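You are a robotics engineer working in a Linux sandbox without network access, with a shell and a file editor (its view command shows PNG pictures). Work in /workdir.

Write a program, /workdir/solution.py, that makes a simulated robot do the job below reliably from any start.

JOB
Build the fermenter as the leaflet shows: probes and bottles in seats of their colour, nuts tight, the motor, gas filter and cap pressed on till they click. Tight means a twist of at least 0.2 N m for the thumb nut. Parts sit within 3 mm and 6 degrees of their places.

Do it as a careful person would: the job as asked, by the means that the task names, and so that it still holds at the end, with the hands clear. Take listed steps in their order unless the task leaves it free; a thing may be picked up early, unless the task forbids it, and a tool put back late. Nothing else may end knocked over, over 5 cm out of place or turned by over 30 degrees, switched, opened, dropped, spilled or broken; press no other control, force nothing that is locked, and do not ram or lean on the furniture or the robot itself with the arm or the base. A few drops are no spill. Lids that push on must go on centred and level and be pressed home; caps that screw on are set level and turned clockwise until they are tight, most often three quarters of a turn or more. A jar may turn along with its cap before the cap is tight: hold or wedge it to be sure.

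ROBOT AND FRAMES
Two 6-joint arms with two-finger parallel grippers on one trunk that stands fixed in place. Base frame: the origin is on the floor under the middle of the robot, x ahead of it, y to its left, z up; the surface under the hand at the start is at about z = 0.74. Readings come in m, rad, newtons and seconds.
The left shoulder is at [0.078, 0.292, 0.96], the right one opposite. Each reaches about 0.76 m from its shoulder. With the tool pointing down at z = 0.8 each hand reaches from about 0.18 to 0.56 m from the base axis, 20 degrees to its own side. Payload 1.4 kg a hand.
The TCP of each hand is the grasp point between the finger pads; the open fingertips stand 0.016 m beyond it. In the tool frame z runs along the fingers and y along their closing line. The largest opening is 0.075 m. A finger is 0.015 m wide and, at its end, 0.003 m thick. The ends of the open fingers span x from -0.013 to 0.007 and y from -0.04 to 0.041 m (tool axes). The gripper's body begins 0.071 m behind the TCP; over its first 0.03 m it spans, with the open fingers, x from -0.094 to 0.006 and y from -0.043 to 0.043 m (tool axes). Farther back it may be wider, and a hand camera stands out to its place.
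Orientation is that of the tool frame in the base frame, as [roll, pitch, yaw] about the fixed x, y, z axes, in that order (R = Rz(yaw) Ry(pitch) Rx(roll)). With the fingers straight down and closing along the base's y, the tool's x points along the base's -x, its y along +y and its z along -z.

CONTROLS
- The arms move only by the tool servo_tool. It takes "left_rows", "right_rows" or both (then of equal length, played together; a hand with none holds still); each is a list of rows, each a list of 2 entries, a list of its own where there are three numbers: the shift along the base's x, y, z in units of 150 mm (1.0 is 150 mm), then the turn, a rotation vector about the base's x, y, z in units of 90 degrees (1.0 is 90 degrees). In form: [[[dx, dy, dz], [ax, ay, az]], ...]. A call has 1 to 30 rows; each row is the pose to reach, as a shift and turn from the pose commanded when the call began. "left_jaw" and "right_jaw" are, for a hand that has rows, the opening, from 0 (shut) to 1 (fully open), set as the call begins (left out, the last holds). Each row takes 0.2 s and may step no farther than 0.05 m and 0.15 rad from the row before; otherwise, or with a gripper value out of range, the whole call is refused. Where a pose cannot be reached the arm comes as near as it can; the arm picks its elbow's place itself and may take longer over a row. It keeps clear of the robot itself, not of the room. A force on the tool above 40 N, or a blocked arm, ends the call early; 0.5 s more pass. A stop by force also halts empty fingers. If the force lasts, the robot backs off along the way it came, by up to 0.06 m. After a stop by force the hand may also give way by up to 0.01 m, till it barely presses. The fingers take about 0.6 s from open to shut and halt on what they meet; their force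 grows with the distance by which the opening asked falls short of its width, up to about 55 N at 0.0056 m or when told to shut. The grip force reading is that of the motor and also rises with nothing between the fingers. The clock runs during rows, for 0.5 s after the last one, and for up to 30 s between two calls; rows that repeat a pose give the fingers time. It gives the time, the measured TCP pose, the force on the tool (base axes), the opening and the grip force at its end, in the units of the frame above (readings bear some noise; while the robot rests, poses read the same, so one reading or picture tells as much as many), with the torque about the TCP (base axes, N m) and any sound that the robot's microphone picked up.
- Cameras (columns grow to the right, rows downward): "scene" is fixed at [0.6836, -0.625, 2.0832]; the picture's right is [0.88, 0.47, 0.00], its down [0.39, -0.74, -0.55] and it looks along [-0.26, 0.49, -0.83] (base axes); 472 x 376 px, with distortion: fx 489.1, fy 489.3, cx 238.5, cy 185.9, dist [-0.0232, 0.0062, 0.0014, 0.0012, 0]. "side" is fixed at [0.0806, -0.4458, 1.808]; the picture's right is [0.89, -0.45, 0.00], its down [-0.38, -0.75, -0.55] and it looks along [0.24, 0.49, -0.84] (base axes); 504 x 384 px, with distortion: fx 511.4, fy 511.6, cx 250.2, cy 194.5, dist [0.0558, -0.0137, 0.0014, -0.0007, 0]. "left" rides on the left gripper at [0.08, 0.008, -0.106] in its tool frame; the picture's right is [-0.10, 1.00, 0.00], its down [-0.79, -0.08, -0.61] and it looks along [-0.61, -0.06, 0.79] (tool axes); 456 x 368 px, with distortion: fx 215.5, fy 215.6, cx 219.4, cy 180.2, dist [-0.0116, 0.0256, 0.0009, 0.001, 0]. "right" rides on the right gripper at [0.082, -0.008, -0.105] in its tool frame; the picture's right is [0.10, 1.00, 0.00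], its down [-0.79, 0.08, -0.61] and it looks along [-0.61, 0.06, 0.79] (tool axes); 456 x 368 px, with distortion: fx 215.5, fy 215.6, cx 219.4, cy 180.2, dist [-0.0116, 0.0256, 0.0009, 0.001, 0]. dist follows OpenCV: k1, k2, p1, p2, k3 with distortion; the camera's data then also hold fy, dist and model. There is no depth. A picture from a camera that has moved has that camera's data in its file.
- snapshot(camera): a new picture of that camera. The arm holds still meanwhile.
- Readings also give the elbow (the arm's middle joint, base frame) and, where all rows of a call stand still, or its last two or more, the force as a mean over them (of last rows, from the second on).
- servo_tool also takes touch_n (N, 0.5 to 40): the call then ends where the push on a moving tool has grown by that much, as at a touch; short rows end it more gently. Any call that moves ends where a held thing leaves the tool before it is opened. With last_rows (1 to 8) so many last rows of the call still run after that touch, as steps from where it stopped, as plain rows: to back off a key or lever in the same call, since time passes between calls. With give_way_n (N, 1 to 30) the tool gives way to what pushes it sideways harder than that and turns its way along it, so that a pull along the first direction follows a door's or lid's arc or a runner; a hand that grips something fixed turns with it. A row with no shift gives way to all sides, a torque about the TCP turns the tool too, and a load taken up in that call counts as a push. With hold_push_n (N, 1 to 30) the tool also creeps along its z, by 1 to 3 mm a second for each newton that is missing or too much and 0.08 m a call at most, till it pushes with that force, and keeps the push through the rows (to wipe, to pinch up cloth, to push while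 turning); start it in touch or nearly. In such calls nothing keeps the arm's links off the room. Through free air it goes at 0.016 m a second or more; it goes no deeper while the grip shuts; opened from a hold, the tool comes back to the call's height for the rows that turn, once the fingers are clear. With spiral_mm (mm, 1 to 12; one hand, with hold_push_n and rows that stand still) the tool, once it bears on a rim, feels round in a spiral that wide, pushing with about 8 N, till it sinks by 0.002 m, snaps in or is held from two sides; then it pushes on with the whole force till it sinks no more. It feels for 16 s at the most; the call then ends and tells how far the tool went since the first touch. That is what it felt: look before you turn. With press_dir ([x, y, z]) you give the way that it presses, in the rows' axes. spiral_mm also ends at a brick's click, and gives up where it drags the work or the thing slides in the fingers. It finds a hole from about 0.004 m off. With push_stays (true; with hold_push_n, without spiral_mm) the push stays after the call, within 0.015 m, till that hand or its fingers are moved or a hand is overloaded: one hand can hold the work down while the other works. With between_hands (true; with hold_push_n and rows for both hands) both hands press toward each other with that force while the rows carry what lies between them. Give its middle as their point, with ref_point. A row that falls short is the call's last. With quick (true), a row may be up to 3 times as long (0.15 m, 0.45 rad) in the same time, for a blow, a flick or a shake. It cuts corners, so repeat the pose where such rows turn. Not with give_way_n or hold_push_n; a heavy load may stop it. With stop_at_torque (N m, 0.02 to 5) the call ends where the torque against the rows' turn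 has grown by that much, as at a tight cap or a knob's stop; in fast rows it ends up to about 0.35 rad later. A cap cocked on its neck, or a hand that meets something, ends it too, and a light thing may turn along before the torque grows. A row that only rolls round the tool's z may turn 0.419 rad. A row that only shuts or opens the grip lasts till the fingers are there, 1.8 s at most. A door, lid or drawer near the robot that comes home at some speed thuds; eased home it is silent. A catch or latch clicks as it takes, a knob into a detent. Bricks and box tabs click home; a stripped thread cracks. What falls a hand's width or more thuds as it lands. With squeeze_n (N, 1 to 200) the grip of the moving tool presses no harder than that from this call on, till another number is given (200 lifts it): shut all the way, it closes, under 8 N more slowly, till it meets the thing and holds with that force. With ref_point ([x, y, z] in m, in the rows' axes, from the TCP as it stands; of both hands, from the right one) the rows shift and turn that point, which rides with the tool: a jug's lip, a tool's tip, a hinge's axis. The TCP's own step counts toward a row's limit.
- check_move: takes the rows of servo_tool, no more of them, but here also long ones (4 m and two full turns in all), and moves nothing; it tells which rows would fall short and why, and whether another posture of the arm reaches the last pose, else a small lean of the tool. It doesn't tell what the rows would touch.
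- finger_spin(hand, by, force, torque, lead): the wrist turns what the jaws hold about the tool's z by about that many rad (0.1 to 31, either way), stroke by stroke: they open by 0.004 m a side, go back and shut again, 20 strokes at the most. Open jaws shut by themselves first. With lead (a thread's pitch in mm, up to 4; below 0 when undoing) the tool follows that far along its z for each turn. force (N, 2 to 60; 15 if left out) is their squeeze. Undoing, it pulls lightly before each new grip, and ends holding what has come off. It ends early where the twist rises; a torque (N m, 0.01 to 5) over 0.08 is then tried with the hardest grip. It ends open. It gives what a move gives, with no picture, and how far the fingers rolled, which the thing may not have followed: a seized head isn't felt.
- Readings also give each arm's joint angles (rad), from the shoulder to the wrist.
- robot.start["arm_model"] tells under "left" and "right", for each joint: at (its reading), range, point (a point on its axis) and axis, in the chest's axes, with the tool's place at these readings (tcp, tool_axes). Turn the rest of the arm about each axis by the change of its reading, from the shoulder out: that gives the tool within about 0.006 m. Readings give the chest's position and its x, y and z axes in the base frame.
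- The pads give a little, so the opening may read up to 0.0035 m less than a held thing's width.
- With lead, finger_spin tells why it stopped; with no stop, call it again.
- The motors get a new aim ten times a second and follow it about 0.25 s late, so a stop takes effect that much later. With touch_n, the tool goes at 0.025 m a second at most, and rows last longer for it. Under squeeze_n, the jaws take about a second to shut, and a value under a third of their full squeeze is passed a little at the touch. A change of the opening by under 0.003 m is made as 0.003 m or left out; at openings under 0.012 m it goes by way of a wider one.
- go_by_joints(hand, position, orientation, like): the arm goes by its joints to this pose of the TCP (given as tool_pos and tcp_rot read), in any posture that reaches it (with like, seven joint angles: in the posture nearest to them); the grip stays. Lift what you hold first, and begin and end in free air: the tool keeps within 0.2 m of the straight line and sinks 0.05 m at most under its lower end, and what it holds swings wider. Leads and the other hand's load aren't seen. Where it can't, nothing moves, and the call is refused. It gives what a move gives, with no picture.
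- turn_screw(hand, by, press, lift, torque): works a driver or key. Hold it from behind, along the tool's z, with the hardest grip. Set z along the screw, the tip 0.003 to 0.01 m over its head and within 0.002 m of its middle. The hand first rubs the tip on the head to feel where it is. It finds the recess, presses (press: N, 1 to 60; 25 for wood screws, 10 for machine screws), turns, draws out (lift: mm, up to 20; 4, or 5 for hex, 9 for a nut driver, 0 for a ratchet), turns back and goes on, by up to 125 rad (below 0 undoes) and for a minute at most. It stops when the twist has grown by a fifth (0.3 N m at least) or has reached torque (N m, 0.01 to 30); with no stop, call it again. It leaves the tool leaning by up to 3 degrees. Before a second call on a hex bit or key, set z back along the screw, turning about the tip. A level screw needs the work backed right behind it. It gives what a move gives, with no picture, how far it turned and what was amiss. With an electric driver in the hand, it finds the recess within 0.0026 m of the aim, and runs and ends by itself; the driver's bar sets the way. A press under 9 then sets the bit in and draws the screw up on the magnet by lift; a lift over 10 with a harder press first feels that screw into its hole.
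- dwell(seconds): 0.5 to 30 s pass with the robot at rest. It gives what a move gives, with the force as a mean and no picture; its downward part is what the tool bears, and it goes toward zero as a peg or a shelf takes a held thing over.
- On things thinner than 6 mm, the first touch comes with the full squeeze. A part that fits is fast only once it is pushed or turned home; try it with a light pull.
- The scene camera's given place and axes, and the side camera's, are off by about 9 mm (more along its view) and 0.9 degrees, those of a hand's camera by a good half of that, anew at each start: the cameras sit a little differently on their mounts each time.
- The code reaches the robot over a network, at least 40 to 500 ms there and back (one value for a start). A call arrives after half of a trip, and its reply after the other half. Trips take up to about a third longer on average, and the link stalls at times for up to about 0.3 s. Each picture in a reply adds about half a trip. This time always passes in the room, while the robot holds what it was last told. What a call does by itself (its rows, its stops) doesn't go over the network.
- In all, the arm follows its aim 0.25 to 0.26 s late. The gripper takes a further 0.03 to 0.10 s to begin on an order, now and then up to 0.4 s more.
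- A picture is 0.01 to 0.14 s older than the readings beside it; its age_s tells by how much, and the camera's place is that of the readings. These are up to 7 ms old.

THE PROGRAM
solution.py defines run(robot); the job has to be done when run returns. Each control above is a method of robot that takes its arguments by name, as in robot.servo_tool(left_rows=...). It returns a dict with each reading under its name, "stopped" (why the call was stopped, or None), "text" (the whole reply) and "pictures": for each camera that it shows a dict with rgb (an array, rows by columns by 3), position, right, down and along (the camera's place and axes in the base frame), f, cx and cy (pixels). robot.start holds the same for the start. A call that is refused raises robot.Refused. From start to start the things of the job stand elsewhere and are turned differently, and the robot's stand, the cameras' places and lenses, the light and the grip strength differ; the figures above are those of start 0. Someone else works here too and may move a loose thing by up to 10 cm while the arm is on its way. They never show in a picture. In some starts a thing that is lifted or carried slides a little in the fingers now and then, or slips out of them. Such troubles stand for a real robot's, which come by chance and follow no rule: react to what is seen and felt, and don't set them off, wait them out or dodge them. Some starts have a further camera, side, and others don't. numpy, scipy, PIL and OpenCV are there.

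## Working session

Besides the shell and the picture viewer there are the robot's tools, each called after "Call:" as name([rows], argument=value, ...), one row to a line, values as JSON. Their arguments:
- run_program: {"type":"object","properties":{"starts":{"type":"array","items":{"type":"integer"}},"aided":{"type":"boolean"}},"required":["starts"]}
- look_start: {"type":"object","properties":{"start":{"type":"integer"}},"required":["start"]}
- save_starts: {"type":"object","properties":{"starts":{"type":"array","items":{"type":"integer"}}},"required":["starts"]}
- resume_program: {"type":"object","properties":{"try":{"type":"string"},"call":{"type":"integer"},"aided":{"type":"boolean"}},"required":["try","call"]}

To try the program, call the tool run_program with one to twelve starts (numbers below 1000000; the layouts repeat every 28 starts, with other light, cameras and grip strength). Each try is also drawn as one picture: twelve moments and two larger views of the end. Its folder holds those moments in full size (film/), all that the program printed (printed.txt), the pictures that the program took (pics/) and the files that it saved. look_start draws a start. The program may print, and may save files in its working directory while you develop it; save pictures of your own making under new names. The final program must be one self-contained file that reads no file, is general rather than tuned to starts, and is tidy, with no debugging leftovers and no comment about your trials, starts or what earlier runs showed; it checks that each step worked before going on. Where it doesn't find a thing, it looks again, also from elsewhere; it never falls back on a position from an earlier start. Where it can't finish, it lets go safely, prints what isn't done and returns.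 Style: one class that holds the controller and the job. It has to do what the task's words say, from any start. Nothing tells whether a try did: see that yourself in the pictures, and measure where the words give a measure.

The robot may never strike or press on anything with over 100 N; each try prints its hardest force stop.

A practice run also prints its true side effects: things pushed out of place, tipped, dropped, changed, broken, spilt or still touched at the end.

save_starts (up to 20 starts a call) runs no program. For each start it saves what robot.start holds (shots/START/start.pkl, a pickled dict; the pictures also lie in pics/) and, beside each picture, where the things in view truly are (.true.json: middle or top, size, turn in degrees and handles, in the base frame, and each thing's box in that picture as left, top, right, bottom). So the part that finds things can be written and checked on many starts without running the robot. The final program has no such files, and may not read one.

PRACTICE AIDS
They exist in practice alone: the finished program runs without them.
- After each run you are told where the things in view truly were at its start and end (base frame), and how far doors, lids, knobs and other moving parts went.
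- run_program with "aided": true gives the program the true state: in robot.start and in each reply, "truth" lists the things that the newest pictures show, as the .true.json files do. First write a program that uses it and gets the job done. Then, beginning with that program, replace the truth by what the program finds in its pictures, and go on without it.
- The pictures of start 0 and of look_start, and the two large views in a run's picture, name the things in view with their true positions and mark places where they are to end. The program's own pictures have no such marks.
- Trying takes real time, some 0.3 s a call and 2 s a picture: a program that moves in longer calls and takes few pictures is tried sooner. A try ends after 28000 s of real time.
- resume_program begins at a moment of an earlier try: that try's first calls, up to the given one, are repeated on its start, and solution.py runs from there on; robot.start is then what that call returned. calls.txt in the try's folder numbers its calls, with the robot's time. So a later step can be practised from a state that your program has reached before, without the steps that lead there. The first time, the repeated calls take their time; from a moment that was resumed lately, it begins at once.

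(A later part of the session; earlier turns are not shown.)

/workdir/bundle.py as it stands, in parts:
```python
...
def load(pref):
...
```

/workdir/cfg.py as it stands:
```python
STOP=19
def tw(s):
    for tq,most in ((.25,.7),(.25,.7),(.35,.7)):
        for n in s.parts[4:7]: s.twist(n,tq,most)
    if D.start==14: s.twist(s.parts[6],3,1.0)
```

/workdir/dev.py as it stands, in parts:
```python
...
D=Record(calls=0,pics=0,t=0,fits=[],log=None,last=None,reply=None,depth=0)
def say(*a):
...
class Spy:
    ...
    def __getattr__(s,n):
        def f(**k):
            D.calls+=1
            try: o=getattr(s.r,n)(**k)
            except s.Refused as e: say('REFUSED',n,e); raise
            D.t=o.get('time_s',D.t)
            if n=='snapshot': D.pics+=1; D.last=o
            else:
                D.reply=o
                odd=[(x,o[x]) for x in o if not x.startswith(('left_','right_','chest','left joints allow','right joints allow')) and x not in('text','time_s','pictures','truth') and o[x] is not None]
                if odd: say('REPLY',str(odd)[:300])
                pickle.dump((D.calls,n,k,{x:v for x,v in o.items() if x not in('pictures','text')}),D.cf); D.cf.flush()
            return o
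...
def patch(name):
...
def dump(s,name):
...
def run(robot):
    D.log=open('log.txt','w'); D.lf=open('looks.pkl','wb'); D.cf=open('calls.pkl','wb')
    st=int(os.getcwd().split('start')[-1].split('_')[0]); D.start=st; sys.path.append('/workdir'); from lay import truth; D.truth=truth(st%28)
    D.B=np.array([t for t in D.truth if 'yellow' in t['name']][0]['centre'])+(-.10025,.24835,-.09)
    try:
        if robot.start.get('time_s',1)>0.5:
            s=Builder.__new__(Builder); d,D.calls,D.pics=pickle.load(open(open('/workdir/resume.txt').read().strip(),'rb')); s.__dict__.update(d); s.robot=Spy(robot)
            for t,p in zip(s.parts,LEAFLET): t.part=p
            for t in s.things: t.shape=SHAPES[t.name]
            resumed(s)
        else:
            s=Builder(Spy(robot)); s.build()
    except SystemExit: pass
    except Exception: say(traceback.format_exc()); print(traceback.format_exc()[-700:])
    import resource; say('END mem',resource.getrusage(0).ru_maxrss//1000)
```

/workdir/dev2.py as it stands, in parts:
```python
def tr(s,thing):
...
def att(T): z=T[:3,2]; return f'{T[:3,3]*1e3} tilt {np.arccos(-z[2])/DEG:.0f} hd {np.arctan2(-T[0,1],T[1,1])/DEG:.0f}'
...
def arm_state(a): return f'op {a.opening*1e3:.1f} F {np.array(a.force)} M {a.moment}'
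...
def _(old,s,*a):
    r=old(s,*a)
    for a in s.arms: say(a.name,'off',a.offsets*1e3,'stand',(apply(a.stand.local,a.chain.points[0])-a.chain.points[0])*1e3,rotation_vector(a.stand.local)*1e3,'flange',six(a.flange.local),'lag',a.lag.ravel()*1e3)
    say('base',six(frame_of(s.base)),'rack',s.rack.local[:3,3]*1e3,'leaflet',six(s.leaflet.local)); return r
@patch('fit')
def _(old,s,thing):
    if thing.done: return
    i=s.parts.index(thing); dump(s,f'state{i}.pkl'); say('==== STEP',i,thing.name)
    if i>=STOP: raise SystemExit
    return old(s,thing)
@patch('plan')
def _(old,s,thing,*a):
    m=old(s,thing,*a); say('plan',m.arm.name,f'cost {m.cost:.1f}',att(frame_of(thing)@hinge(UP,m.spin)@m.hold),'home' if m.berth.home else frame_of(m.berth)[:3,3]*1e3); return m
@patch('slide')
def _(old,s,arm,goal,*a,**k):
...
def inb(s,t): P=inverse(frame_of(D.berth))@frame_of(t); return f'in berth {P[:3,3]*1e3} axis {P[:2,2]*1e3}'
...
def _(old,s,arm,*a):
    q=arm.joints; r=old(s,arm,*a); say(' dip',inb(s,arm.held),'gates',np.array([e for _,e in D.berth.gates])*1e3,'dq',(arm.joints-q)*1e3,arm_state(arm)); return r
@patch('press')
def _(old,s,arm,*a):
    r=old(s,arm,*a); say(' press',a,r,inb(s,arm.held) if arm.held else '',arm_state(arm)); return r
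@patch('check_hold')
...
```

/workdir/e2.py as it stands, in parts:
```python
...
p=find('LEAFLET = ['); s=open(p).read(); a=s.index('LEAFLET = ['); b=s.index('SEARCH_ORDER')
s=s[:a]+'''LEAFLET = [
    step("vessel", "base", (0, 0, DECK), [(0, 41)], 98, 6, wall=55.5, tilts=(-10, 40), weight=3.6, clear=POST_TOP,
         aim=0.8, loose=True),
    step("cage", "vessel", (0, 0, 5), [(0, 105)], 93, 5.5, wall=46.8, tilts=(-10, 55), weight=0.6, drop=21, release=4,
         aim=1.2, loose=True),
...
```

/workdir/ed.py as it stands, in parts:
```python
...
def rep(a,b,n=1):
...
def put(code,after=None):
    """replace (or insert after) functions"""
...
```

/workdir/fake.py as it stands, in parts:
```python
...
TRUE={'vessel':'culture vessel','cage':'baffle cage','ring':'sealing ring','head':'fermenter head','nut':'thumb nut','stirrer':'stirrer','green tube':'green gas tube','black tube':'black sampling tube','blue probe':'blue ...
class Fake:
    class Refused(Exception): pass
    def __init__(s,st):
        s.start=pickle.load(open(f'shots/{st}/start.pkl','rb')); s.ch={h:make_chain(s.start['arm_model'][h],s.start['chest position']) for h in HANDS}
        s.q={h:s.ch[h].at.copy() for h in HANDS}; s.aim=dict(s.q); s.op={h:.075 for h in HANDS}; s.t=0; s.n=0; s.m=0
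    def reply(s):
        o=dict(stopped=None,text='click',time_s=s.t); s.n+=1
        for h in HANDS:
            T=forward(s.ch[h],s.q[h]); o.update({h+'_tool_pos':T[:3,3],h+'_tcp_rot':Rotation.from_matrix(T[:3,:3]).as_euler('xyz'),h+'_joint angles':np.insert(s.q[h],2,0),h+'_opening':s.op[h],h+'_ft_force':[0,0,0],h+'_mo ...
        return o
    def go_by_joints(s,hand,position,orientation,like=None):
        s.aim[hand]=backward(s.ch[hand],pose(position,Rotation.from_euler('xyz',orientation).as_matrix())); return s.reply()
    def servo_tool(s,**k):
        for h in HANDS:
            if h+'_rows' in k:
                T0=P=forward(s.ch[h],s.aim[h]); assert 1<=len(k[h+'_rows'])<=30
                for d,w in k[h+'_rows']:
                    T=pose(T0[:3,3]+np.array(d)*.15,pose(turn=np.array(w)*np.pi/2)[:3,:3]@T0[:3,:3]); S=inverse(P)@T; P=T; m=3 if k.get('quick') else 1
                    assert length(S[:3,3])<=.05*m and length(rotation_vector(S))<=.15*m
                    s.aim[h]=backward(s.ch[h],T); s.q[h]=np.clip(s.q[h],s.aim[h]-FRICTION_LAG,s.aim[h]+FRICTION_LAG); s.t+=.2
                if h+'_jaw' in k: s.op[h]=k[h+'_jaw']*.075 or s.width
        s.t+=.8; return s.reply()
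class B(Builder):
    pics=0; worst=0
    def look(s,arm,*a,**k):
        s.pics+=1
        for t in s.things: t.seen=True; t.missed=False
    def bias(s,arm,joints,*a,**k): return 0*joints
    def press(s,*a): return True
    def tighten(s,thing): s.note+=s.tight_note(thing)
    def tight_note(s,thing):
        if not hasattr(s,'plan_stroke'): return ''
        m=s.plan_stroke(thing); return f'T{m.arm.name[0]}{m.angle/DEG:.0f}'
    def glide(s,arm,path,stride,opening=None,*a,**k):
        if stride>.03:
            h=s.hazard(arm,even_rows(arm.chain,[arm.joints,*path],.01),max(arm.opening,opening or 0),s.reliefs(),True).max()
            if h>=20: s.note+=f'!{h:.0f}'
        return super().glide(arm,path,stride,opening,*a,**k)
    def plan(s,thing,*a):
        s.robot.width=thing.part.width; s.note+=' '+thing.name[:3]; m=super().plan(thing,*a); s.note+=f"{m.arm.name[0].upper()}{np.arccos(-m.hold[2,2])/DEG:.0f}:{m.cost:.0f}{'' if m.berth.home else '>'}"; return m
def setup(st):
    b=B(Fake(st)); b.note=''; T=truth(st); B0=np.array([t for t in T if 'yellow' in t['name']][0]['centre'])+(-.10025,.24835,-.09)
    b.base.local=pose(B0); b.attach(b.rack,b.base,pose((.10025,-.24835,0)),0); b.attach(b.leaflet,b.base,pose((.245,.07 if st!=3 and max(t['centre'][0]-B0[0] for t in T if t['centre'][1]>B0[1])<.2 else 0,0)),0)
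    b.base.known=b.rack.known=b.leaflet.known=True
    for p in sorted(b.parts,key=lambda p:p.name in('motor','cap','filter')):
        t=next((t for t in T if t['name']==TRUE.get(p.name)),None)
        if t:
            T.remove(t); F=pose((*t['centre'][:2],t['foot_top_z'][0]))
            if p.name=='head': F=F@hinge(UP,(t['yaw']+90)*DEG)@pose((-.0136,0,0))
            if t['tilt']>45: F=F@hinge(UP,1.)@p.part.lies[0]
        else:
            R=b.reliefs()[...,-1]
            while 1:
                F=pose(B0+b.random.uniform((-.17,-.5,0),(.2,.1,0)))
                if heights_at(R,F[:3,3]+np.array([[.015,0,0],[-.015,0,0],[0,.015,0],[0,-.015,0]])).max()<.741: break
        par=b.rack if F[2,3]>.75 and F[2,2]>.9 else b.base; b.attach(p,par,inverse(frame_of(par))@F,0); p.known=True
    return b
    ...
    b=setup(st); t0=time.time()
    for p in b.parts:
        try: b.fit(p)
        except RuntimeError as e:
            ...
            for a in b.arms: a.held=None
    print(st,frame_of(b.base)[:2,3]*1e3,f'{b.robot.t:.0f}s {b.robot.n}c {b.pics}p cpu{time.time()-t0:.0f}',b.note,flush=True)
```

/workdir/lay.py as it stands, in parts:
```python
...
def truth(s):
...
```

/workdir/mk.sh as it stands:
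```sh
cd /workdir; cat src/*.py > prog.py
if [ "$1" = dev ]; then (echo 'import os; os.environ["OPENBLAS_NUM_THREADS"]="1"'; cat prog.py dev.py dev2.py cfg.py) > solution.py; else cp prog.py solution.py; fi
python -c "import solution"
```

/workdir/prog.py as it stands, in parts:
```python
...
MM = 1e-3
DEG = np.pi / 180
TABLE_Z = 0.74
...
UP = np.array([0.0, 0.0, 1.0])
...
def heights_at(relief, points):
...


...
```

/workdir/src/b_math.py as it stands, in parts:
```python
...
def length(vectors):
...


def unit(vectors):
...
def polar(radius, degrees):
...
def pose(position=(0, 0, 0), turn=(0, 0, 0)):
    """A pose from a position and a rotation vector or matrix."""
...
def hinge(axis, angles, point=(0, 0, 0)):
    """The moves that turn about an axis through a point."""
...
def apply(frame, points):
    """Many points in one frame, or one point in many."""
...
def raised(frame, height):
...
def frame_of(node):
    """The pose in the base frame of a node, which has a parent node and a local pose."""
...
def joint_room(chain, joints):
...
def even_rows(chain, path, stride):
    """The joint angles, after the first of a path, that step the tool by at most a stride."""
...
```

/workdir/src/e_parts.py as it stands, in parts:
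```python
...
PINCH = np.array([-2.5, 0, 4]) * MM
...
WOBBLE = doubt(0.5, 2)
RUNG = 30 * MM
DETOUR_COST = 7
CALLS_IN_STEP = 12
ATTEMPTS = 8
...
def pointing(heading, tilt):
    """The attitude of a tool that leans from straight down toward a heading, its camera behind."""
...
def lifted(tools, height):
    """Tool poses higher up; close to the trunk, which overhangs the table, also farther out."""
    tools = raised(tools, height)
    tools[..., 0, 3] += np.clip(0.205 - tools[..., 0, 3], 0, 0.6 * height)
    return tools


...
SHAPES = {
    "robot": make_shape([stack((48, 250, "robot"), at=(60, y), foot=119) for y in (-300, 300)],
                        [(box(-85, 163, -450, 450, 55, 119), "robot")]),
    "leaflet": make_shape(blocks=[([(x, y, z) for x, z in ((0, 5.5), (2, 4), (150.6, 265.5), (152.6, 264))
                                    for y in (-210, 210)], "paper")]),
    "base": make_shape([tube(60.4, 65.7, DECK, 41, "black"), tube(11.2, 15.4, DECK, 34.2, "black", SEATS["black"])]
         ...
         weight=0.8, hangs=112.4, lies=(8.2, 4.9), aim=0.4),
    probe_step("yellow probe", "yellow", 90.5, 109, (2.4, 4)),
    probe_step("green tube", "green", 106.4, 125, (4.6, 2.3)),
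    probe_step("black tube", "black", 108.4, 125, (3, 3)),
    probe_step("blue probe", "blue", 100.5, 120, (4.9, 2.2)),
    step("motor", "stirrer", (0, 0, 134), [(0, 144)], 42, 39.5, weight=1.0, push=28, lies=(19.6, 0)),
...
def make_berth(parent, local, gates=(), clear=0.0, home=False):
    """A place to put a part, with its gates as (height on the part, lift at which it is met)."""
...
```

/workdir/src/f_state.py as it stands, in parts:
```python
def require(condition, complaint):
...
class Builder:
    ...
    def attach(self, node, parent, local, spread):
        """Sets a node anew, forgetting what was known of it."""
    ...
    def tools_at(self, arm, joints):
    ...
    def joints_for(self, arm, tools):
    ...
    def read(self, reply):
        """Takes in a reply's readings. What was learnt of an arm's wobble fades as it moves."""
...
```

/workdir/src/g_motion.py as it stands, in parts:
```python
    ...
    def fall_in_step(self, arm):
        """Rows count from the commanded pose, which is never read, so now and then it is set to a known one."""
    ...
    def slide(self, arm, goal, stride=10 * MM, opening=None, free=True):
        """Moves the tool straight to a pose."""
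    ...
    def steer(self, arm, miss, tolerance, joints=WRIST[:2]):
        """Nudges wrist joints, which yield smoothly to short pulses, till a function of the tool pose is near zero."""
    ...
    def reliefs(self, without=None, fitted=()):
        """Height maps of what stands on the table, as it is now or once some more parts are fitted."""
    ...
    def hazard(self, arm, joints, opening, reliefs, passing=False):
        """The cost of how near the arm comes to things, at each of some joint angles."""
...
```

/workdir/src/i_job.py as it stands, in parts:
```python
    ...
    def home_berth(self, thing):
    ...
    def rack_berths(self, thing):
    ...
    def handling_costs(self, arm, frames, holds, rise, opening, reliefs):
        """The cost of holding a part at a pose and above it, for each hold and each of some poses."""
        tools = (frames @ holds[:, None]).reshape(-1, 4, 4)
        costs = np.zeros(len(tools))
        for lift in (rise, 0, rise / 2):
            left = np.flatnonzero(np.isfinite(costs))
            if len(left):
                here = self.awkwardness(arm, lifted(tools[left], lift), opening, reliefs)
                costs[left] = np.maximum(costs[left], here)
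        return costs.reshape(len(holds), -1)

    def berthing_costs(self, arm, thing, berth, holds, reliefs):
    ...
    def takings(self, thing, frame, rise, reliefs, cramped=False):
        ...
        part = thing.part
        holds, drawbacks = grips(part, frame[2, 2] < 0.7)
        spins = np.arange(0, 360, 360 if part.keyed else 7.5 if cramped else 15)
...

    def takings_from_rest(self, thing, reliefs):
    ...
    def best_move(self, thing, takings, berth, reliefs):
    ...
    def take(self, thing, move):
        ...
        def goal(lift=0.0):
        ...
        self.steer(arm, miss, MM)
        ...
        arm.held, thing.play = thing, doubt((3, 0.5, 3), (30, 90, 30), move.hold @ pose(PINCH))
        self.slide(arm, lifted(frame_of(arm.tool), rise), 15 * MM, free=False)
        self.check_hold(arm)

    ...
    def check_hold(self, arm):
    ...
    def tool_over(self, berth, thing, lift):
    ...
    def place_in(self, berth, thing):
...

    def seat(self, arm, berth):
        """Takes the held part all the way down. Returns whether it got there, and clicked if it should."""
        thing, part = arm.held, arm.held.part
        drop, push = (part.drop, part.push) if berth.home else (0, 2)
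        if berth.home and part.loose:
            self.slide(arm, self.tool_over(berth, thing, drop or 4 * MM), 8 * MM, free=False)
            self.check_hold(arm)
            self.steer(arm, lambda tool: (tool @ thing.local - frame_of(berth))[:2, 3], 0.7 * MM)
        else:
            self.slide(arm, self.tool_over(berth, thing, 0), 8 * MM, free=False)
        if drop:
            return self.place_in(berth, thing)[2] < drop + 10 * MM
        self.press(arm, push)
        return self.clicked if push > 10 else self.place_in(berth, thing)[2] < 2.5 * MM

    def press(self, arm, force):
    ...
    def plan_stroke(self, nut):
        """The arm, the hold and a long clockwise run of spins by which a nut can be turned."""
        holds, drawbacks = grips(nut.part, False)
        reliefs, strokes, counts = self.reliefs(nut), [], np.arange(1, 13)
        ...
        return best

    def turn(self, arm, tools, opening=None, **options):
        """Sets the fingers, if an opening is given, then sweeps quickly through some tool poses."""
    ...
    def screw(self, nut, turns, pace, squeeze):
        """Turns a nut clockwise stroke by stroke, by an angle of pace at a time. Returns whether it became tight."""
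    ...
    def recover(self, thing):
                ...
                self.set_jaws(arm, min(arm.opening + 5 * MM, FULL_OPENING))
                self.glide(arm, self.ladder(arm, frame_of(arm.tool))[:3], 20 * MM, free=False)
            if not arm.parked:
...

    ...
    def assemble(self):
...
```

```bash
cd /workdir && python - <<'E'
s=open('fake.py').read()
a=s.index('class B(Builder):'); b=s.index('def setup')
s=s[:a]+'''class B(Builder):
    pics=0; worst=0
    def look(s,arm,*a,**k):
        s.pics+=1
        for t in s.things: t.seen=True; t.missed=False
    def aims_for(s,arm,joints,ways=0.,push=0.): return joints+ways*LAG
    def press(s,*a): s.clicked=True
    def tighten(s,nuts): pass
    def run_down(s,thing):
        m=s.plan_stroke(thing); s.note+=f'T{m.arm.name[0]}{m.sweep/DEG:.0f}'; thing.local=raised(thing.local,-.0075)
    def glide(s,arm,path,stride,opening=None,*a,**k):
        if stride>.03:
            h=s.hazard(arm,even_rows(arm.chain,[arm.joints,*path],.01),max(arm.opening,opening or 0),s.reliefs(),True).max()
            if h>=20: s.note+=f'!{h:.0f}'
        return super().glide(arm,path,stride,opening,*a,**k)
    def carry(s,thing,m):
        s.robot.width=thing.part.width
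        if m.cost>SHOW or not m.berth.home: s.note+=f" {thing.name[:3]}{m.arm.name[0].upper()}{np.arccos(-m.hold[2,2])/DEG:.0f}:{m.cost:.0f}{'' if m.berth.home else '>'}"
        return super().carry(thing,m)
    def persist(s,p,action):
        try: action(p)
        except RuntimeError as e:
            s.note+=f' FAIL({p.name}: {e})'; h=s.home_berth(p); s.attach(p,h.parent,h.local,0); p.done=p.placed=True
            for a in s.arms: a.held=None
SHOW=12
'''+s[b:]
s=s.replace('FRICTION_LAG','LAG').replace("class Fake:","LAG=np.array([0.004, 0.018, 0.012, 0.011, 0.011, 0.011])\nclass Fake:")
a=s.index('    for p in b.parts:\n        try: b.fit'); b=s.index("    print(st,")
s=s[:a]+'    b.assemble()\n'+s[b:]
open('fake.py','w').write(s)
E
(python fake.py "range(0,28,2)" > /tmp/a.txt 2>&1 &  python fake.py "range(1,28,2)" > /tmp/b.txt 2>&1; wait); cat /tmp/a.txt /tmp/b.txt | sort -n | cut -c1-330
```

```text
0 [380.8 200.3] 883s 398c 127p cpu16  FAIL(vessel: it would not go in)!500Tl180Tl180!1000Tl180 greL55:17 conR20:13>
1 [380.8 150.3] 898s 401c 127p cpu15  FAIL(vessel: it would not go in)!500Tl180Tl180Tl180 conR20:19>
2 [430.8  50.3] 793s 358c 116p cpu13  FAIL(vessel: it would not go in)!500Tl120 FAIL(nut: no hand can get at it)Tr180 greR40:24 bluR55:13
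3 [380.8  50.3] 848s 384c 125p cpu13  FAIL(vessel: it would not go in)!500Tl150Tl180Tl180 bluR45:12 filR5:10>
4 [380.8 100.3] 918s 405c 130p cpu15  FAIL(vessel: it would not go in)!500Tl180Tl180Tl180 greL55:12 bluR15:15> aciR5:8>
5 [330.8  50.3] 830s 376c 121p cpu14  FAIL(vessel: it would not go in)!500Tl180Tl180Tr180 bluR55:13
6 [330.8  50.3] 909s 405c 125p cpu19  FAIL(vessel: it would not go in)!500!500Tl180Tl180Tr180 bluR55:13 aciR10:7>
7 [430.8 200.3] 847s 385c 122p cpu13  FAIL(vessel: it would not go in)!500Tl150 FAIL(nut: no hand can get at it)Tl180 greL50:26 blaR50:15 conR30:20>
8 [330.8 100.3] 892s 395c 129p cpu19  nutL5:4> FAIL(vessel: it would not go in)!500!500Tl180Tl180Tr180 filR10:11> aciL40:29
9 [380.8 100.3] 868s 394c 126p cpu15  FAIL(vessel: it would not go in)!500Tl180Tl180Tl180 greL55:12 bluR15:15>
10 [380.8  50.3] 818s 371c 121p cpu15  FAIL(vessel: it would not go in)!500Tl150Tl180Tr180 bluR45:12
11 [430.8   0.3] 814s 377c 121p cpu15  FAIL(vessel: it would not go in)!500Tl105Tl180Tr180
12 [380.8 200.3] 878s 396c 127p cpu19  FAIL(vessel: it would not go in)!500Tl180Tl180Tl180 greL45:15 conR20:13>
13 [380.8 100.3] 899s 404c 130p cpu19  FAIL(vessel: it would not go in)!500Tl180Tl180!500Tr180 greL55:12 bluR15:15> conR45:14 aciR0:8>
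14 [330.8 100.3] 841s 382c 121p cpu17  FAIL(vessel: it would not go in)!500Tl180Tl180Tl180
15 [330.8   0.3] 811s 367c 120p cpu22  FAIL(vessel: it would not go in)!500!500Tr165 nutR10:26Tr180Tr180 FAIL(stirrer: no hand can get at it) filR15:12>
16 [430.8 150.3] 1014s 441c 141p cpu23  FAIL(vessel: it would not go in)!500Tl150Tl180Tl180 greL55:13 bluR40:19> conR25:21> conL45:13 filR5:11> aciR15:8>
17 [430.8 100.3] 959s 425c 132p cpu20  FAIL(vessel: it would not go in)!500Tl135Tl180Tl180 greR25:21> greL55:12 bluR40:19> conR50:15 filL15:13
18 [330.8 200.3] 874s 395c 131p cpu19  nutL5:2> FAIL(vessel: it would not go in)!500Tl180Tl180Tl180 conR15:11>
19 [330.8   0.3] 899s 390c 129p cpu22  nutL5:4>!500!500 FAIL(vessel: it would not go in)!500Tl165Tr180Tr180 filR15:11>
20 [380.8 100.3] 939s 415c 130p cpu18  FAIL(vessel: it would not go in)!500Tl180Tl180Tl180 greL55:12 bluR15:15>!23 aciR15:9>
21 [430.8  50.3] 814s 368c 121p cpu15  FAIL(vessel: it would not go in)!500Tl120Tl180Tr180 greR40:24 bluR55:13
22 [380.8 100.3] 865s 393c 126p cpu14  FAIL(vessel: it would not go in)!500Tl180Tl180Tr180 greL55:12 bluR15:15>
23 [380.8  50.3] 878s 395c 125p cpu16  FAIL(vessel: it would not go in)!500Tl150Tl180Tr180 bluR45:12 aciR35:12>
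24 [430.8  50.3] 831s 374c 122p cpu16  FAIL(vessel: it would not go in)!500Tl120Tl180Tr180 greR40:24 bluR55:13
25 [380.8  50.3] 846s 382c 125p cpu16  FAIL(vessel: it would not go in)!500Tl150Tl180Tr180 bluR45:12 aciR15:9>
26 [380.8 150.3] 885s 404c 127p cpu18  FAIL(vessel: it would not go in)!500Tl180Tl180Tl180 conR20:19>
27 [330.8 150.3] 903s 402c 131p cpu21  nutL5:9>!500 FAIL(vessel: it would not go in)!500Tl180Tl180Tl180 conR15:13>
```

```bash
cd /workdir && cat > e1.py <<'E'
from ed import *
put('''
    def seat(self, arm, berth):
        """Takes the held part all the way down. Returns whether it got there, and clicked if it should."""
        thing, part = arm.held, arm.held.part
        drop, push, loose = (part.drop, part.push, part.loose) if berth.home else (0, 2, False)
        self.slide(arm, self.tool_over(berth, thing, drop or 5 * MM * loose), 8 * MM, free=False)
        if loose:
            self.check_hold(arm)
            self.steer(arm, lambda tool: (tool @ thing.local - frame_of(berth))[:2, 3], 0.7 * MM)
            if drop:
                return self.place_in(berth, thing)[2] < drop + 10 * MM
            self.slide(arm, raised(frame_of(arm.tool), -self.place_in(berth, thing)[2]), 2 * MM, free=False)
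        self.press(arm, push)
        return self.clicked if push > 10 else self.place_in(berth, thing)[2] < 2.5 * MM
''')
E
python e1.py; ./mk.sh; python - <<'E'
from lay import truth
for s in (15,8):
    for t in truth(s):
        if t['tilt']>30 or 'nut' in t['name']: print(s,{k:t[k] for k in t if k not in('box',)})
for s in (2,7,16,24):
    print(s,[t['centre'][:2] for t in truth(s) if 'nut' in t['name'] or 'yellow' in t['name']])
E
```

```text
15 {'name': 'stirrer', 'centre': [0.212, -0.188, 0.756], 'size': [0.036, 0.036, 0.144], 'yaw': 53.0, 'tilt': 87, 'foot_top_z': [0.728, 0.784]}
15 {'name': 'thumb nut', 'centre': [0.321, -0.353, 0.749], 'size': [0.028, 0.028, 0.019], 'yaw': -128.0, 'tilt': 0, 'foot_top_z': [0.74, 0.759]}
15 {'name': 'thumb nut', 'centre': [0.174, -0.275, 0.749], 'size': [0.028, 0.028, 0.019], 'yaw': -42.0, 'tilt': 0, 'foot_top_z': [0.74, 0.759]}
15 {'name': 'thumb nut', 'centre': [0.282, -0.238, 0.749], 'size': [0.028, 0.028, 0.019], 'yaw': 18.0, 'tilt': 0, 'foot_top_z': [0.74, 0.759]}
8 {'name': 'acid bottle', 'centre': [0.261, -0.298, 0.758], 'size': [0.036, 0.036, 0.076], 'yaw': 109.0, 'tilt': 90, 'foot_top_z': [0.736, 0.78]}
8 {'name': 'thumb nut', 'centre': [0.186, 0.128, 0.749], 'size': [0.028, 0.028, 0.019], 'yaw': -25.0, 'tilt': 0, 'foot_top_z': [0.74, 0.759]}
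8 {'name': 'thumb nut', 'centre': [0.347, -0.13, 0.749], 'size': [0.028, 0.028, 0.019], 'yaw': 47.0, 'tilt': 0, 'foot_top_z': [0.74, 0.759]}
8 {'name': 'thumb nut', 'centre': [0.336, -0.254, 0.749], 'size': [0.028, 0.028, 0.019], 'yaw': -156.0, 'tilt': 0, 'foot_top_z': [0.74, 0.759]}
2 [[0.531, -0.198], [0.358, -0.338], [0.605, -0.327], [0.275, -0.018]]
7 [[0.531, -0.048], [0.26, 0.215], [0.576, -0.116], [0.305, -0.285]]
16 [[0.531, -0.098], [0.643, -0.089], [0.287, 0.046], [0.419, -0.344]]
24 [[0.531, -0.198], [0.648, -0.262], [0.395, -0.358], [0.427, -0.294]]
```

```bash
cd /workdir && cat > t.py <<'E'
import cv2,numpy as np,json
def crop(st,cam,p,r=45,z=4):
    im=cv2.imread(f'shots/{st}/pics/000_{cam}.png'); j=json.load(open(f'shots/{st}/pics/000_{cam}.json'))
    d=np.array(p)-j['position']; u=j['cx']+j['f']*(d@j['right'])/(d@j['along']); v=j['cy']+j['f']*(d@j['down'])/(d@j['along'])
    return cv2.resize(cv2.getRectSubPix(im,(2*r,2*r),(u,v)),None,fx=z,fy=z,interpolation=cv2.INTER_CUBIC)
cv2.imwrite('v/a.png',np.hstack([crop(15,'scene',(.212,-.188,.756)),crop(8,'scene',(.261,-.298,.758)),crop(2,'scene',(.58,-.327,.78)),crop(7,'scene',(.56,-.116,.78))]))
E
ls shots/15/pics; python t.py
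```

```text
000_left.json
000_left.png
000_left.true.json
000_right.json
000_right.png
000_right.true.json
000_scene.json
000_scene.png
000_scene.true.json
000_side.json
000_side.png
000_side.true.json
```

View /workdir/v/a.png

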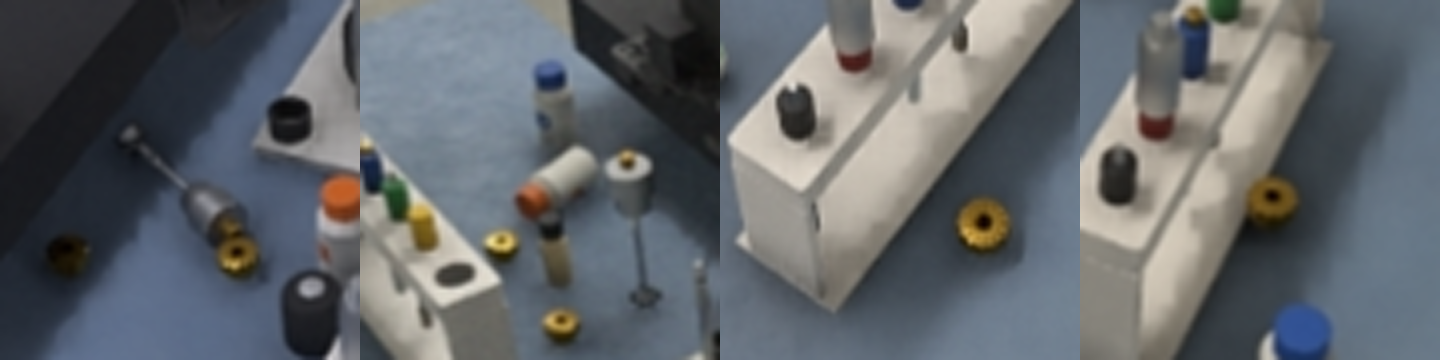

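```bash
cd /workdir && python - <<'E'
s=open('fake.py').read()
s=s.replace("if t['tilt']>45: F=F@hinge(UP,1.)@p.part.lies[0]","if t['tilt']>45: F=pose((*t['centre'][:2],.74))@hinge(UP,(t['yaw']-90)*DEG)@pose((p.part.pinch/2-p.shape.height/2,0,0))@p.part.lies[0]")
s=s.replace("h=s.hazard(arm,even_rows(arm.chain,[arm.joints,*path],.01),max(arm.opening,opening or 0),s.reliefs(),True).max()\n            if h>=20: s.note+=f'!{h:.0f}'",
"R=even_rows(arm.chain,[arm.joints,*path],.01); h=s.hazard(arm,R,max(arm.opening,opening or 0),s.reliefs(),True)\n            if h.max()>=20: s.note+=f' !{h.max():.0f}[{arm.name[0]} {arm.held and arm.held.name} {h.argmax()}/{len(h)} {s.tools_at(arm,R[h.argmax()])[:3,3]*1e3} op{max(arm.opening,opening or 0)*1e3:.0f}]'")
open('fake.py','w').write(s)
E
cat > fk.sh <<'E'
cd /workdir; (python fake.py "list($1)[::2]" > /tmp/a.txt 2>&1 &  python fake.py "list($1)[1::2]" > /tmp/b.txt 2>&1; wait); cat /tmp/a.txt /tmp/b.txt | sort -s -n | cut -c1-330
E
chmod +x fk.sh; ./fk.sh "[0,6,8,13,15,19,20,27]"
```

```text
0 [380.8 200.3] 727s 307c 106p cpu17 Tl180Tl180 !1000[r None 100/103 [ 219.7 -240.5  812.6] op75]Tl180 greL55:17 conR20:13>
6 [330.8  50.3] 746s 311c 104p cpu17  !500[l ring 0/57 [269.  322.3 798.2] op11]Tl180Tl180Tr180 bluR55:13 aciR10:7>
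8 [330.8 100.3] 685s 282c 103p cpu18  nutL5:4> !500[l ring 0/58 [265.9 376.4 798.2] op11]Tl180Tl180Tr180 filR10:11> FAIL(acid bottle: no arm can bring it to its place)
13 [380.8 100.3] 741s 312c 109p cpu15 Tl180Tl180 !500[r None 61/62 [ 398.  -230.2  798.8] op75]Tr180 greL55:12 bluR15:15> conR45:14 aciR0:8>
15 [330.8   0.3] 692s 293c 106p cpu19  !500[l ring 0/54 [272.  258.1 798.2] op11]Tr165 nutR10:26Tr180Tr180 !500[r stirrer 0/127 [ 255.8 -221.1  800.7] op36] filR15:12>
19 [330.8   0.3] 737s 298c 108p cpu20  nutL5:4> !500[l None 59/65 [205.1 -76.2 836.7] op75] !500[l nut 3/77 [205.  -76.6 822. ] op27]Tl165Tr180Tr180 filR15:11>
20 [380.8 100.3] 775s 321c 109p cpu19 Tl180Tl180Tl180 greL55:12 bluR15:15> !23[l filter 74/77 [391.3 132.6 978. ] op26] aciR15:9>
27 [330.8 150.3] 744s 312c 110p cpu16  nutL5:9> !500[l nut 3/102 [205.   91.1 822.2] op27]Tl180Tl180Tl180 conR15:13>
```

```bash
cd /workdir && cat > e1.py <<'E'
from ed import *
put('''
def grips(part, upright):
    """The poses of the tool in a part's frame in which it can be held, and the drawback of each."""
    tilts = range(part.tilts[0], part.tilts[1] + 1, 5) if upright else range(-175, 180, 10)
    sides = (-part.wall, part.wall) if part.wall else (0,)
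    headings = range(0, 360, 18) if part.keyed else (0,)
    pinch = part.pinch if upright else min(part.pinch, SHAPES[part.name].height - 6 * MM)
    choices = list(itertools.product(tilts, (0,) if upright else (0, 4, 8), sides, headings))
    tools = [pose((0, side, pinch)) @ pointing(heading * DEG, tilt * DEG) @ pose(-PINCH - UP * shy * MM)
             for tilt, shy, side, heading in choices]
    return np.array(tools), np.array([min(((tilt - 8) / 18) ** 2, 5) + shy / 3 for tilt, shy, _, _ in choices])
''')
put('''
def is_upright(frame):
    return frame[2, 2] > 0.9
''',after='raised')
rep('grips(part, frame[2, 2] < 0.7)','grips(part, is_upright(frame))')
rep('grips(nut.part, False)','grips(nut.part, True)')
rep('''        costs = np.zeros(len(tools))
        for lift''','''        costs = np.where((tools[:, 2, 2] < 0.05) & (abs(tools[:, 2, 1]) < 0.45), 0, np.inf)
        for lift''')
put('''
    def table_berths(self, thing, reliefs, attitude=np.eye(4)):
        """Free places on the table: some between the arms and some near the thing."""
        seats = self.random.uniform((-0.2, -0.6, 0), (0.2, 0.55, 0), (1500, 3))
        spots, radius = apply(frame_of(self.base), seats), length(apply(attitude, thing.shape.skin)[:, :2]).max()
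        rim = np.array([(*polar(radius * share, angle), 0) for share in (0.5, 1) for angle in range(0, 360, 30)])
        free = heights_at(reliefs[..., -1], spots[:, None] + rim).max(1) < TABLE_Z + MM
        free &= spots[:, 0] - radius > 0.2
        shared = np.max([length(spots - arm.chain.points[0]) for arm in self.arms], 0)
        berths = []
        for distance, count in ((shared, 10), (length(spots - frame_of(thing)[:3, 3]), 6)):
            for _ in range(count):
                if free.any():
                    seat = seats[np.where(free, distance, np.inf).argmin()]
                    free &= length(seats - seat) > 0.04
                    berths.append(make_berth(self.base, pose(seat, UP * self.random.uniform(1.6, 4.7)) @ attitude))
        return berths

    def plan(self, thing):
        """The arm, the hold and the berth for a thing's next move: home, or where it can be taken anew."""
        part, reliefs, home = thing.part, self.reliefs(thing), self.home_berth(thing)
        takings, upright = self.takings_from_rest(thing, reliefs), is_upright(frame_of(thing))
        require(np.isfinite(takings.costs.min()), "no hand can get at it")
        best, least = self.best_move(thing, takings, home, reliefs), takings.costs.min() + DETOUR_COST + 2
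        for attitude in [np.eye(4)] + ([] if upright else part.lies[:1]):
            if best.cost < least:
                break
            stands = is_upright(attitude)
            holds = grips(part, stands)[0]
            onward = np.array([self.berthing_costs(arm, thing, home, holds, reliefs).min(1) for arm in self.arms])
            if not stands:
                onward = np.minimum(onward, np.where(holds[:, 2, 2] < -0.5, 3 * DETOUR_COST, np.inf))
            berths = self.rack_berths(thing) if part.hangs and stands else self.table_berths(thing, reliefs, attitude)
            for berth in berths:
                if best.cost < least + onward.min():
                    break
                move = self.best_move(thing, takings, berth, reliefs)
                if move.cost < best.cost:
                    anew = self.takings(thing, frame_of(berth), berth.rise, reliefs)
                    move.cost += DETOUR_COST + (anew.costs + onward).min()
                    best = min(best, move, key=lambda move: move.cost)
        require(np.isfinite(best.cost), "no arm can bring it to its place")
        return best

    def ladder(self, arm, tool, opening, reliefs):
        """Joint angles that lift the tool in steps, with the hazard up to each. The steps go aside from what
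        stands close, and lean the tool outward where reach runs short."""
        rungs, hazards = [self.joints_for(arm, tool)], [0]
        while tool[2, 3] < 1.2:
            foot = apply(tool @ arm.held.local, (0, 0, 0)) if arm.held else tool[:3, 3]
            across = unit(np.cross(UP, foot - arm.chain.points[0]))
            tools = RUNGS[:, None] @ hinge(across, -np.arange(0, 20, 2) * DEG, foot) @ tool
            within = joint_room(arm.chain, self.joints_for(arm, tools)) > 0.04
            ways = np.flatnonzero(within.any(1))
            if not len(ways):
                break
            tools = tools[ways, within.argmax(1)[ways]]
            joints = self.joints_for(arm, tools)
            costs = self.hazard(arm, joints, opening, reliefs, True) + np.where(ways, 0.5, 0.02)
            tool = tools[costs.argmin()]
            rungs.append(joints[costs.argmin()])
            hazards.append(hazards[-1] + costs.min())
        return np.array(rungs), hazards

    def cross(self, arm, goal, opening=None):
        if arm.calls_in_step is None or arm.calls_in_step >= CALLS_IN_STEP:
            self.fall_in_step(arm)
        arm.breakaway = np.full((2, 6), 0.009 + 0.001 * (arm.held.part.weight if arm.held else 0))
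        start, reliefs, width = frame_of(arm.tool), self.reliefs(), opening or arm.opening
        (up, climb), (down, descent) = self.ladder(arm, start, width, reliefs), self.ladder(arm, goal, width, reliefs)
        routes = {}
        for height in np.arange(min(start[2, 3], goal[2, 3]), 1.25, RUNG):
            i, j = (int(np.clip(round((height - tool[2, 3]) / RUNG), 0, len(rungs) - 1))
                    for tool, rungs in ((start, up), (goal, down)))
            hazard = self.hazard(arm, even_rows(arm.chain, [up[i], down[j]], 12 * MM), width, reliefs, True)
            routes[i, j] = climb[i] + 5 * hazard.sum() + descent[j]
            if not hazard.any():
                break
        i, j = min(routes, key=routes.get)
        self.glide(arm, [*up[1:i + 1], *down[j::-1]], 35 * MM, opening)
''')
rep('''RUNG = 30 * MM
''','''RUNG = 30 * MM
RUNGS = np.array([pose(UP * RUNG)] + [pose((*polar(10 * MM, angle), RUNG)) for angle in range(0, 360, 60)])
''')
rep('''self.glide(arm, self.ladder(arm, frame_of(arm.tool))[:3], 20 * MM, free=False)''','''rungs = self.ladder(arm, frame_of(arm.tool), arm.opening, self.reliefs(thing))[0]
                self.glide(arm, rungs[:3], 20 * MM, free=False)''')
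rep('''        self.slide(arm, lifted(frame_of(arm.tool), rise), 15 * MM, free=False)
''','''        outward = np.clip(0.18 - apply(frame_of(thing), thing.shape.skin)[:, 0].min(), 0, 0.06)
        self.slide(arm, pose((outward, 0, rise)) @ frame_of(arm.tool), 15 * MM, free=False)
''')
rep('np.clip(0.205 - tools[..., 0, 3], 0, 0.6 * height)','np.clip(0.195 - tools[..., 0, 3], 0, 0.6 * height)')
s=open('fake.py').read(); open('fake.py','w').write(s.replace('max(arm.opening,opening or 0)','(opening or arm.opening)'))
E
python e1.py; ./mk.sh; ./fk.sh "[0,6,8,13,15,19,20,27,18,7]"
```

```text
0 [380.8 200.3] 722s 304c 106p cpu19 Tl180Tl180Tl180 greL55:17 conR20:13>
6 [330.8  50.3] 744s 310c 104p cpu18 Tl180Tl180Tr180 bluR55:13 aciR5:7>
7 [430.8 200.3] 681s 289c 101p cpu13 Tl150 FAIL(nut: no hand can get at it)Tl180 greL50:26 blaR50:15 conR30:20>
8 [330.8 100.3] 788s 319c 116p cpu24  nutL5:4>Tl180Tl180Tr180 filR10:11> aciR95:41> aciR65:15>
13 [380.8 100.3] 740s 312c 109p cpu16 Tl180Tl180Tr180 greL55:12 bluR15:15> conR45:14 aciR5:7>
15 [330.8   0.3] 686s 290c 105p cpu24 Tr165 nutR10:26Tr180Tr180 filR15:13>
18 [330.8 200.3] 699s 297c 107p cpu16 Tl180Tl180Tl180 conR15:11>
19 [330.8   0.3] 736s 299c 108p cpu25  nutL5:4>Tl165Tr180Tr180 filR5:11>
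20 [380.8 100.3] 776s 322c 109p cpu20 Tl180Tl180Tl180 greL55:12 bluR15:15> !23[l filter 74/75 [390.9 132.7 963. ] op26] aciR15:9>
27 [330.8 150.3] 743s 311c 110p cpu21  nutL5:9>Tl180Tl180Tl180 conR15:13>
```

```bash
cd /workdir && cat > e1.py <<'E'
from ed import *
rep('90.5, 109,','90.5, 115,'); rep('106.4, 125,','106.4, 132,'); rep('108.4, 125,','108.4, 128,'); rep('100.5, 120,','100.5, 128,')
E
python e1.py; ./mk.sh; ./fk.sh "[0,1,2,4,5,7,16,17,24,11]"
```

```text
0 [380.8 200.3] 719s 304c 106p cpu19 Tl180Tl180Tl180 conR20:13>
1 [380.8 150.3] 735s 306c 106p cpu20 Tl180Tl180Tl180 conR20:19>
2 [430.8  50.3] 635s 266c 95p cpu16 Tl120 FAIL(nut: no hand can get at it)Tr180 bluR35:13
4 [380.8 100.3] 703s 292c 104p cpu17 Tl180Tl180Tl180 aciR5:8>
5 [330.8  50.3] 669s 286c 100p cpu13 Tl180Tl180Tr180
7 [430.8 200.3] 726s 304c 106p cpu15 Tl150 FAIL(nut: no hand can get at it)Tl180 greR35:25> greL45:15 blaR55:15 conR30:20>
11 [430.8   0.3] 646s 279c 100p cpu16 Tl105Tl180Tr180
16 [430.8 150.3] 801s 330c 115p cpu24 Tl150Tl180Tl180 greR55:15 bluR45:15 conR25:21> conL45:13 filR5:11> !23[l filter 142/143 [442.6 181.2 963.6] op26] aciR5:8>
17 [430.8 100.3] 707s 295c 101p cpu19 Tl135Tl180Tl180 greR45:13 bluR40:14 conR50:15 filL15:13
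24 [430.8  50.3] 671s 283c 101p cpu18 Tl120Tl180Tr180 bluR35:13
```

```bash
cd /workdir && python - <<'E'
s=open('dev2.py').read()
s=s.replace("'lag',a.lag.ravel()*1e3","'drag',a.drag.ravel()")
s=s.replace('''@patch('fit')
def _(old,s,thing):
    if thing.done: return
    i=s.parts.index(thing); dump(s,f'state{i}.pkl'); say('==== STEP',i,thing.name)
    if i>=STOP: raise SystemExit
    return old(s,thing)
@patch('plan')
def _(old,s,thing,*a):
    m=old(s,thing,*a); say('plan',m.arm.name,f'cost {m.cost:.1f}',att(frame_of(thing)@hinge(UP,m.spin)@m.hold),'home' if m.berth.home else frame_of(m.berth)[:3,3]*1e3); return m
''','''@patch('assemble')
def _(old,s):
    dump(s,'stateA.pkl'); say('==== ASSEMBLE')
    if STOP==0: raise SystemExit
    old(s); say('==== ALL DONE'); after(s)
@patch('persist')
def _(old,s,thing,action,*a):
    if action.__name__!='fit': return old(s,thing,action,*a)
    if thing.done: return
    i=s.parts.index(thing); dump(s,f'state{i}.pkl'); say('==== STEP',i,thing.name)
    if i>=STOP: raise SystemExit
    return old(s,thing,action,*a)
@patch('carry')
def _(old,s,thing,m,*a):
    say('plan',thing.name,m.arm.name,f'cost {m.cost:.1f}','held' if m.arm.held else att(frame_of(thing)@m.turn@m.hold),m.opening,'home' if m.berth.home else frame_of(m.berth)[:3,3]*1e3); return old(s,thing,m,*a)
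@patch('turn')
def _(old,s,arm,tools,opening=None,**k):
    r=old(s,arm,tools,opening,**k)
    if not opening: say(' turned',opening,apply(frame_of(arm.tool)-tools[-1],PINCH)*1e3,f'q6 {arm.joints[5]:.3f}',(arm.aim-arm.joints)*1e3,arm_state(arm),D.reply[arm.name+'_finger_force'])
    return r
@patch('screw')
def _(old,s,nut,*a):
    say('screw',s.parts.index(nut),a); r=old(s,nut,*a); say('SCREWED',r,s.place_in(s.home_berth(nut),nut)*1e3,tr(s,nut),'| head',tr(s,s.parts[3])); return r
@patch('recover')
def _(old,s,thing,*a):
    r=old(s,thing,*a); say('RECOVERED',thing.known,tr(s,thing)); return r
def print(*a,**k):
    import builtins
    if 'file' not in k: say('PRINT',*a)
    else: builtins.print(*a,**k)
''')
s=s.replace("say(' dip',inb(s,arm.held),'gates',np.array([e for _,e in D.berth.gates])*1e3,","say(' dip',*((inb(s,arm.held),'gates',np.array([e for _,e in D.berth.gates])*1e3) if arm.held else ()),f'want {a[1]*1e3:.1f}',")
s=s.replace("say(' press',a,r,","say(' press',a,s.clicked,")
open('dev2.py','w').write(s)
s=open('dev.py').read()
s=s.replace("            D.t=o.get('time_s',D.t)\n","            D.t=o.get('time_s',D.t)\n            if D.t>TMAX: say('TIME OUT'); raise SystemExit\n")
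s=s.replace("except Exception: say(traceback.format_exc()); print(traceback.format_exc()[-700:])","except Exception: say('EXC',traceback.format_exc())")
open('dev.py','w').write(s)
open('cfg.py','w').write('''STOP=19; TMAX=2000
def after(s):
    global TIGHT_TWIST
    if D.start in (4,11):
        TIGHT_TWIST=2.5; s.screw(s.parts[5],.4,.1,200)
''')
E
./mk.sh dev
```

```text
(no output)
```

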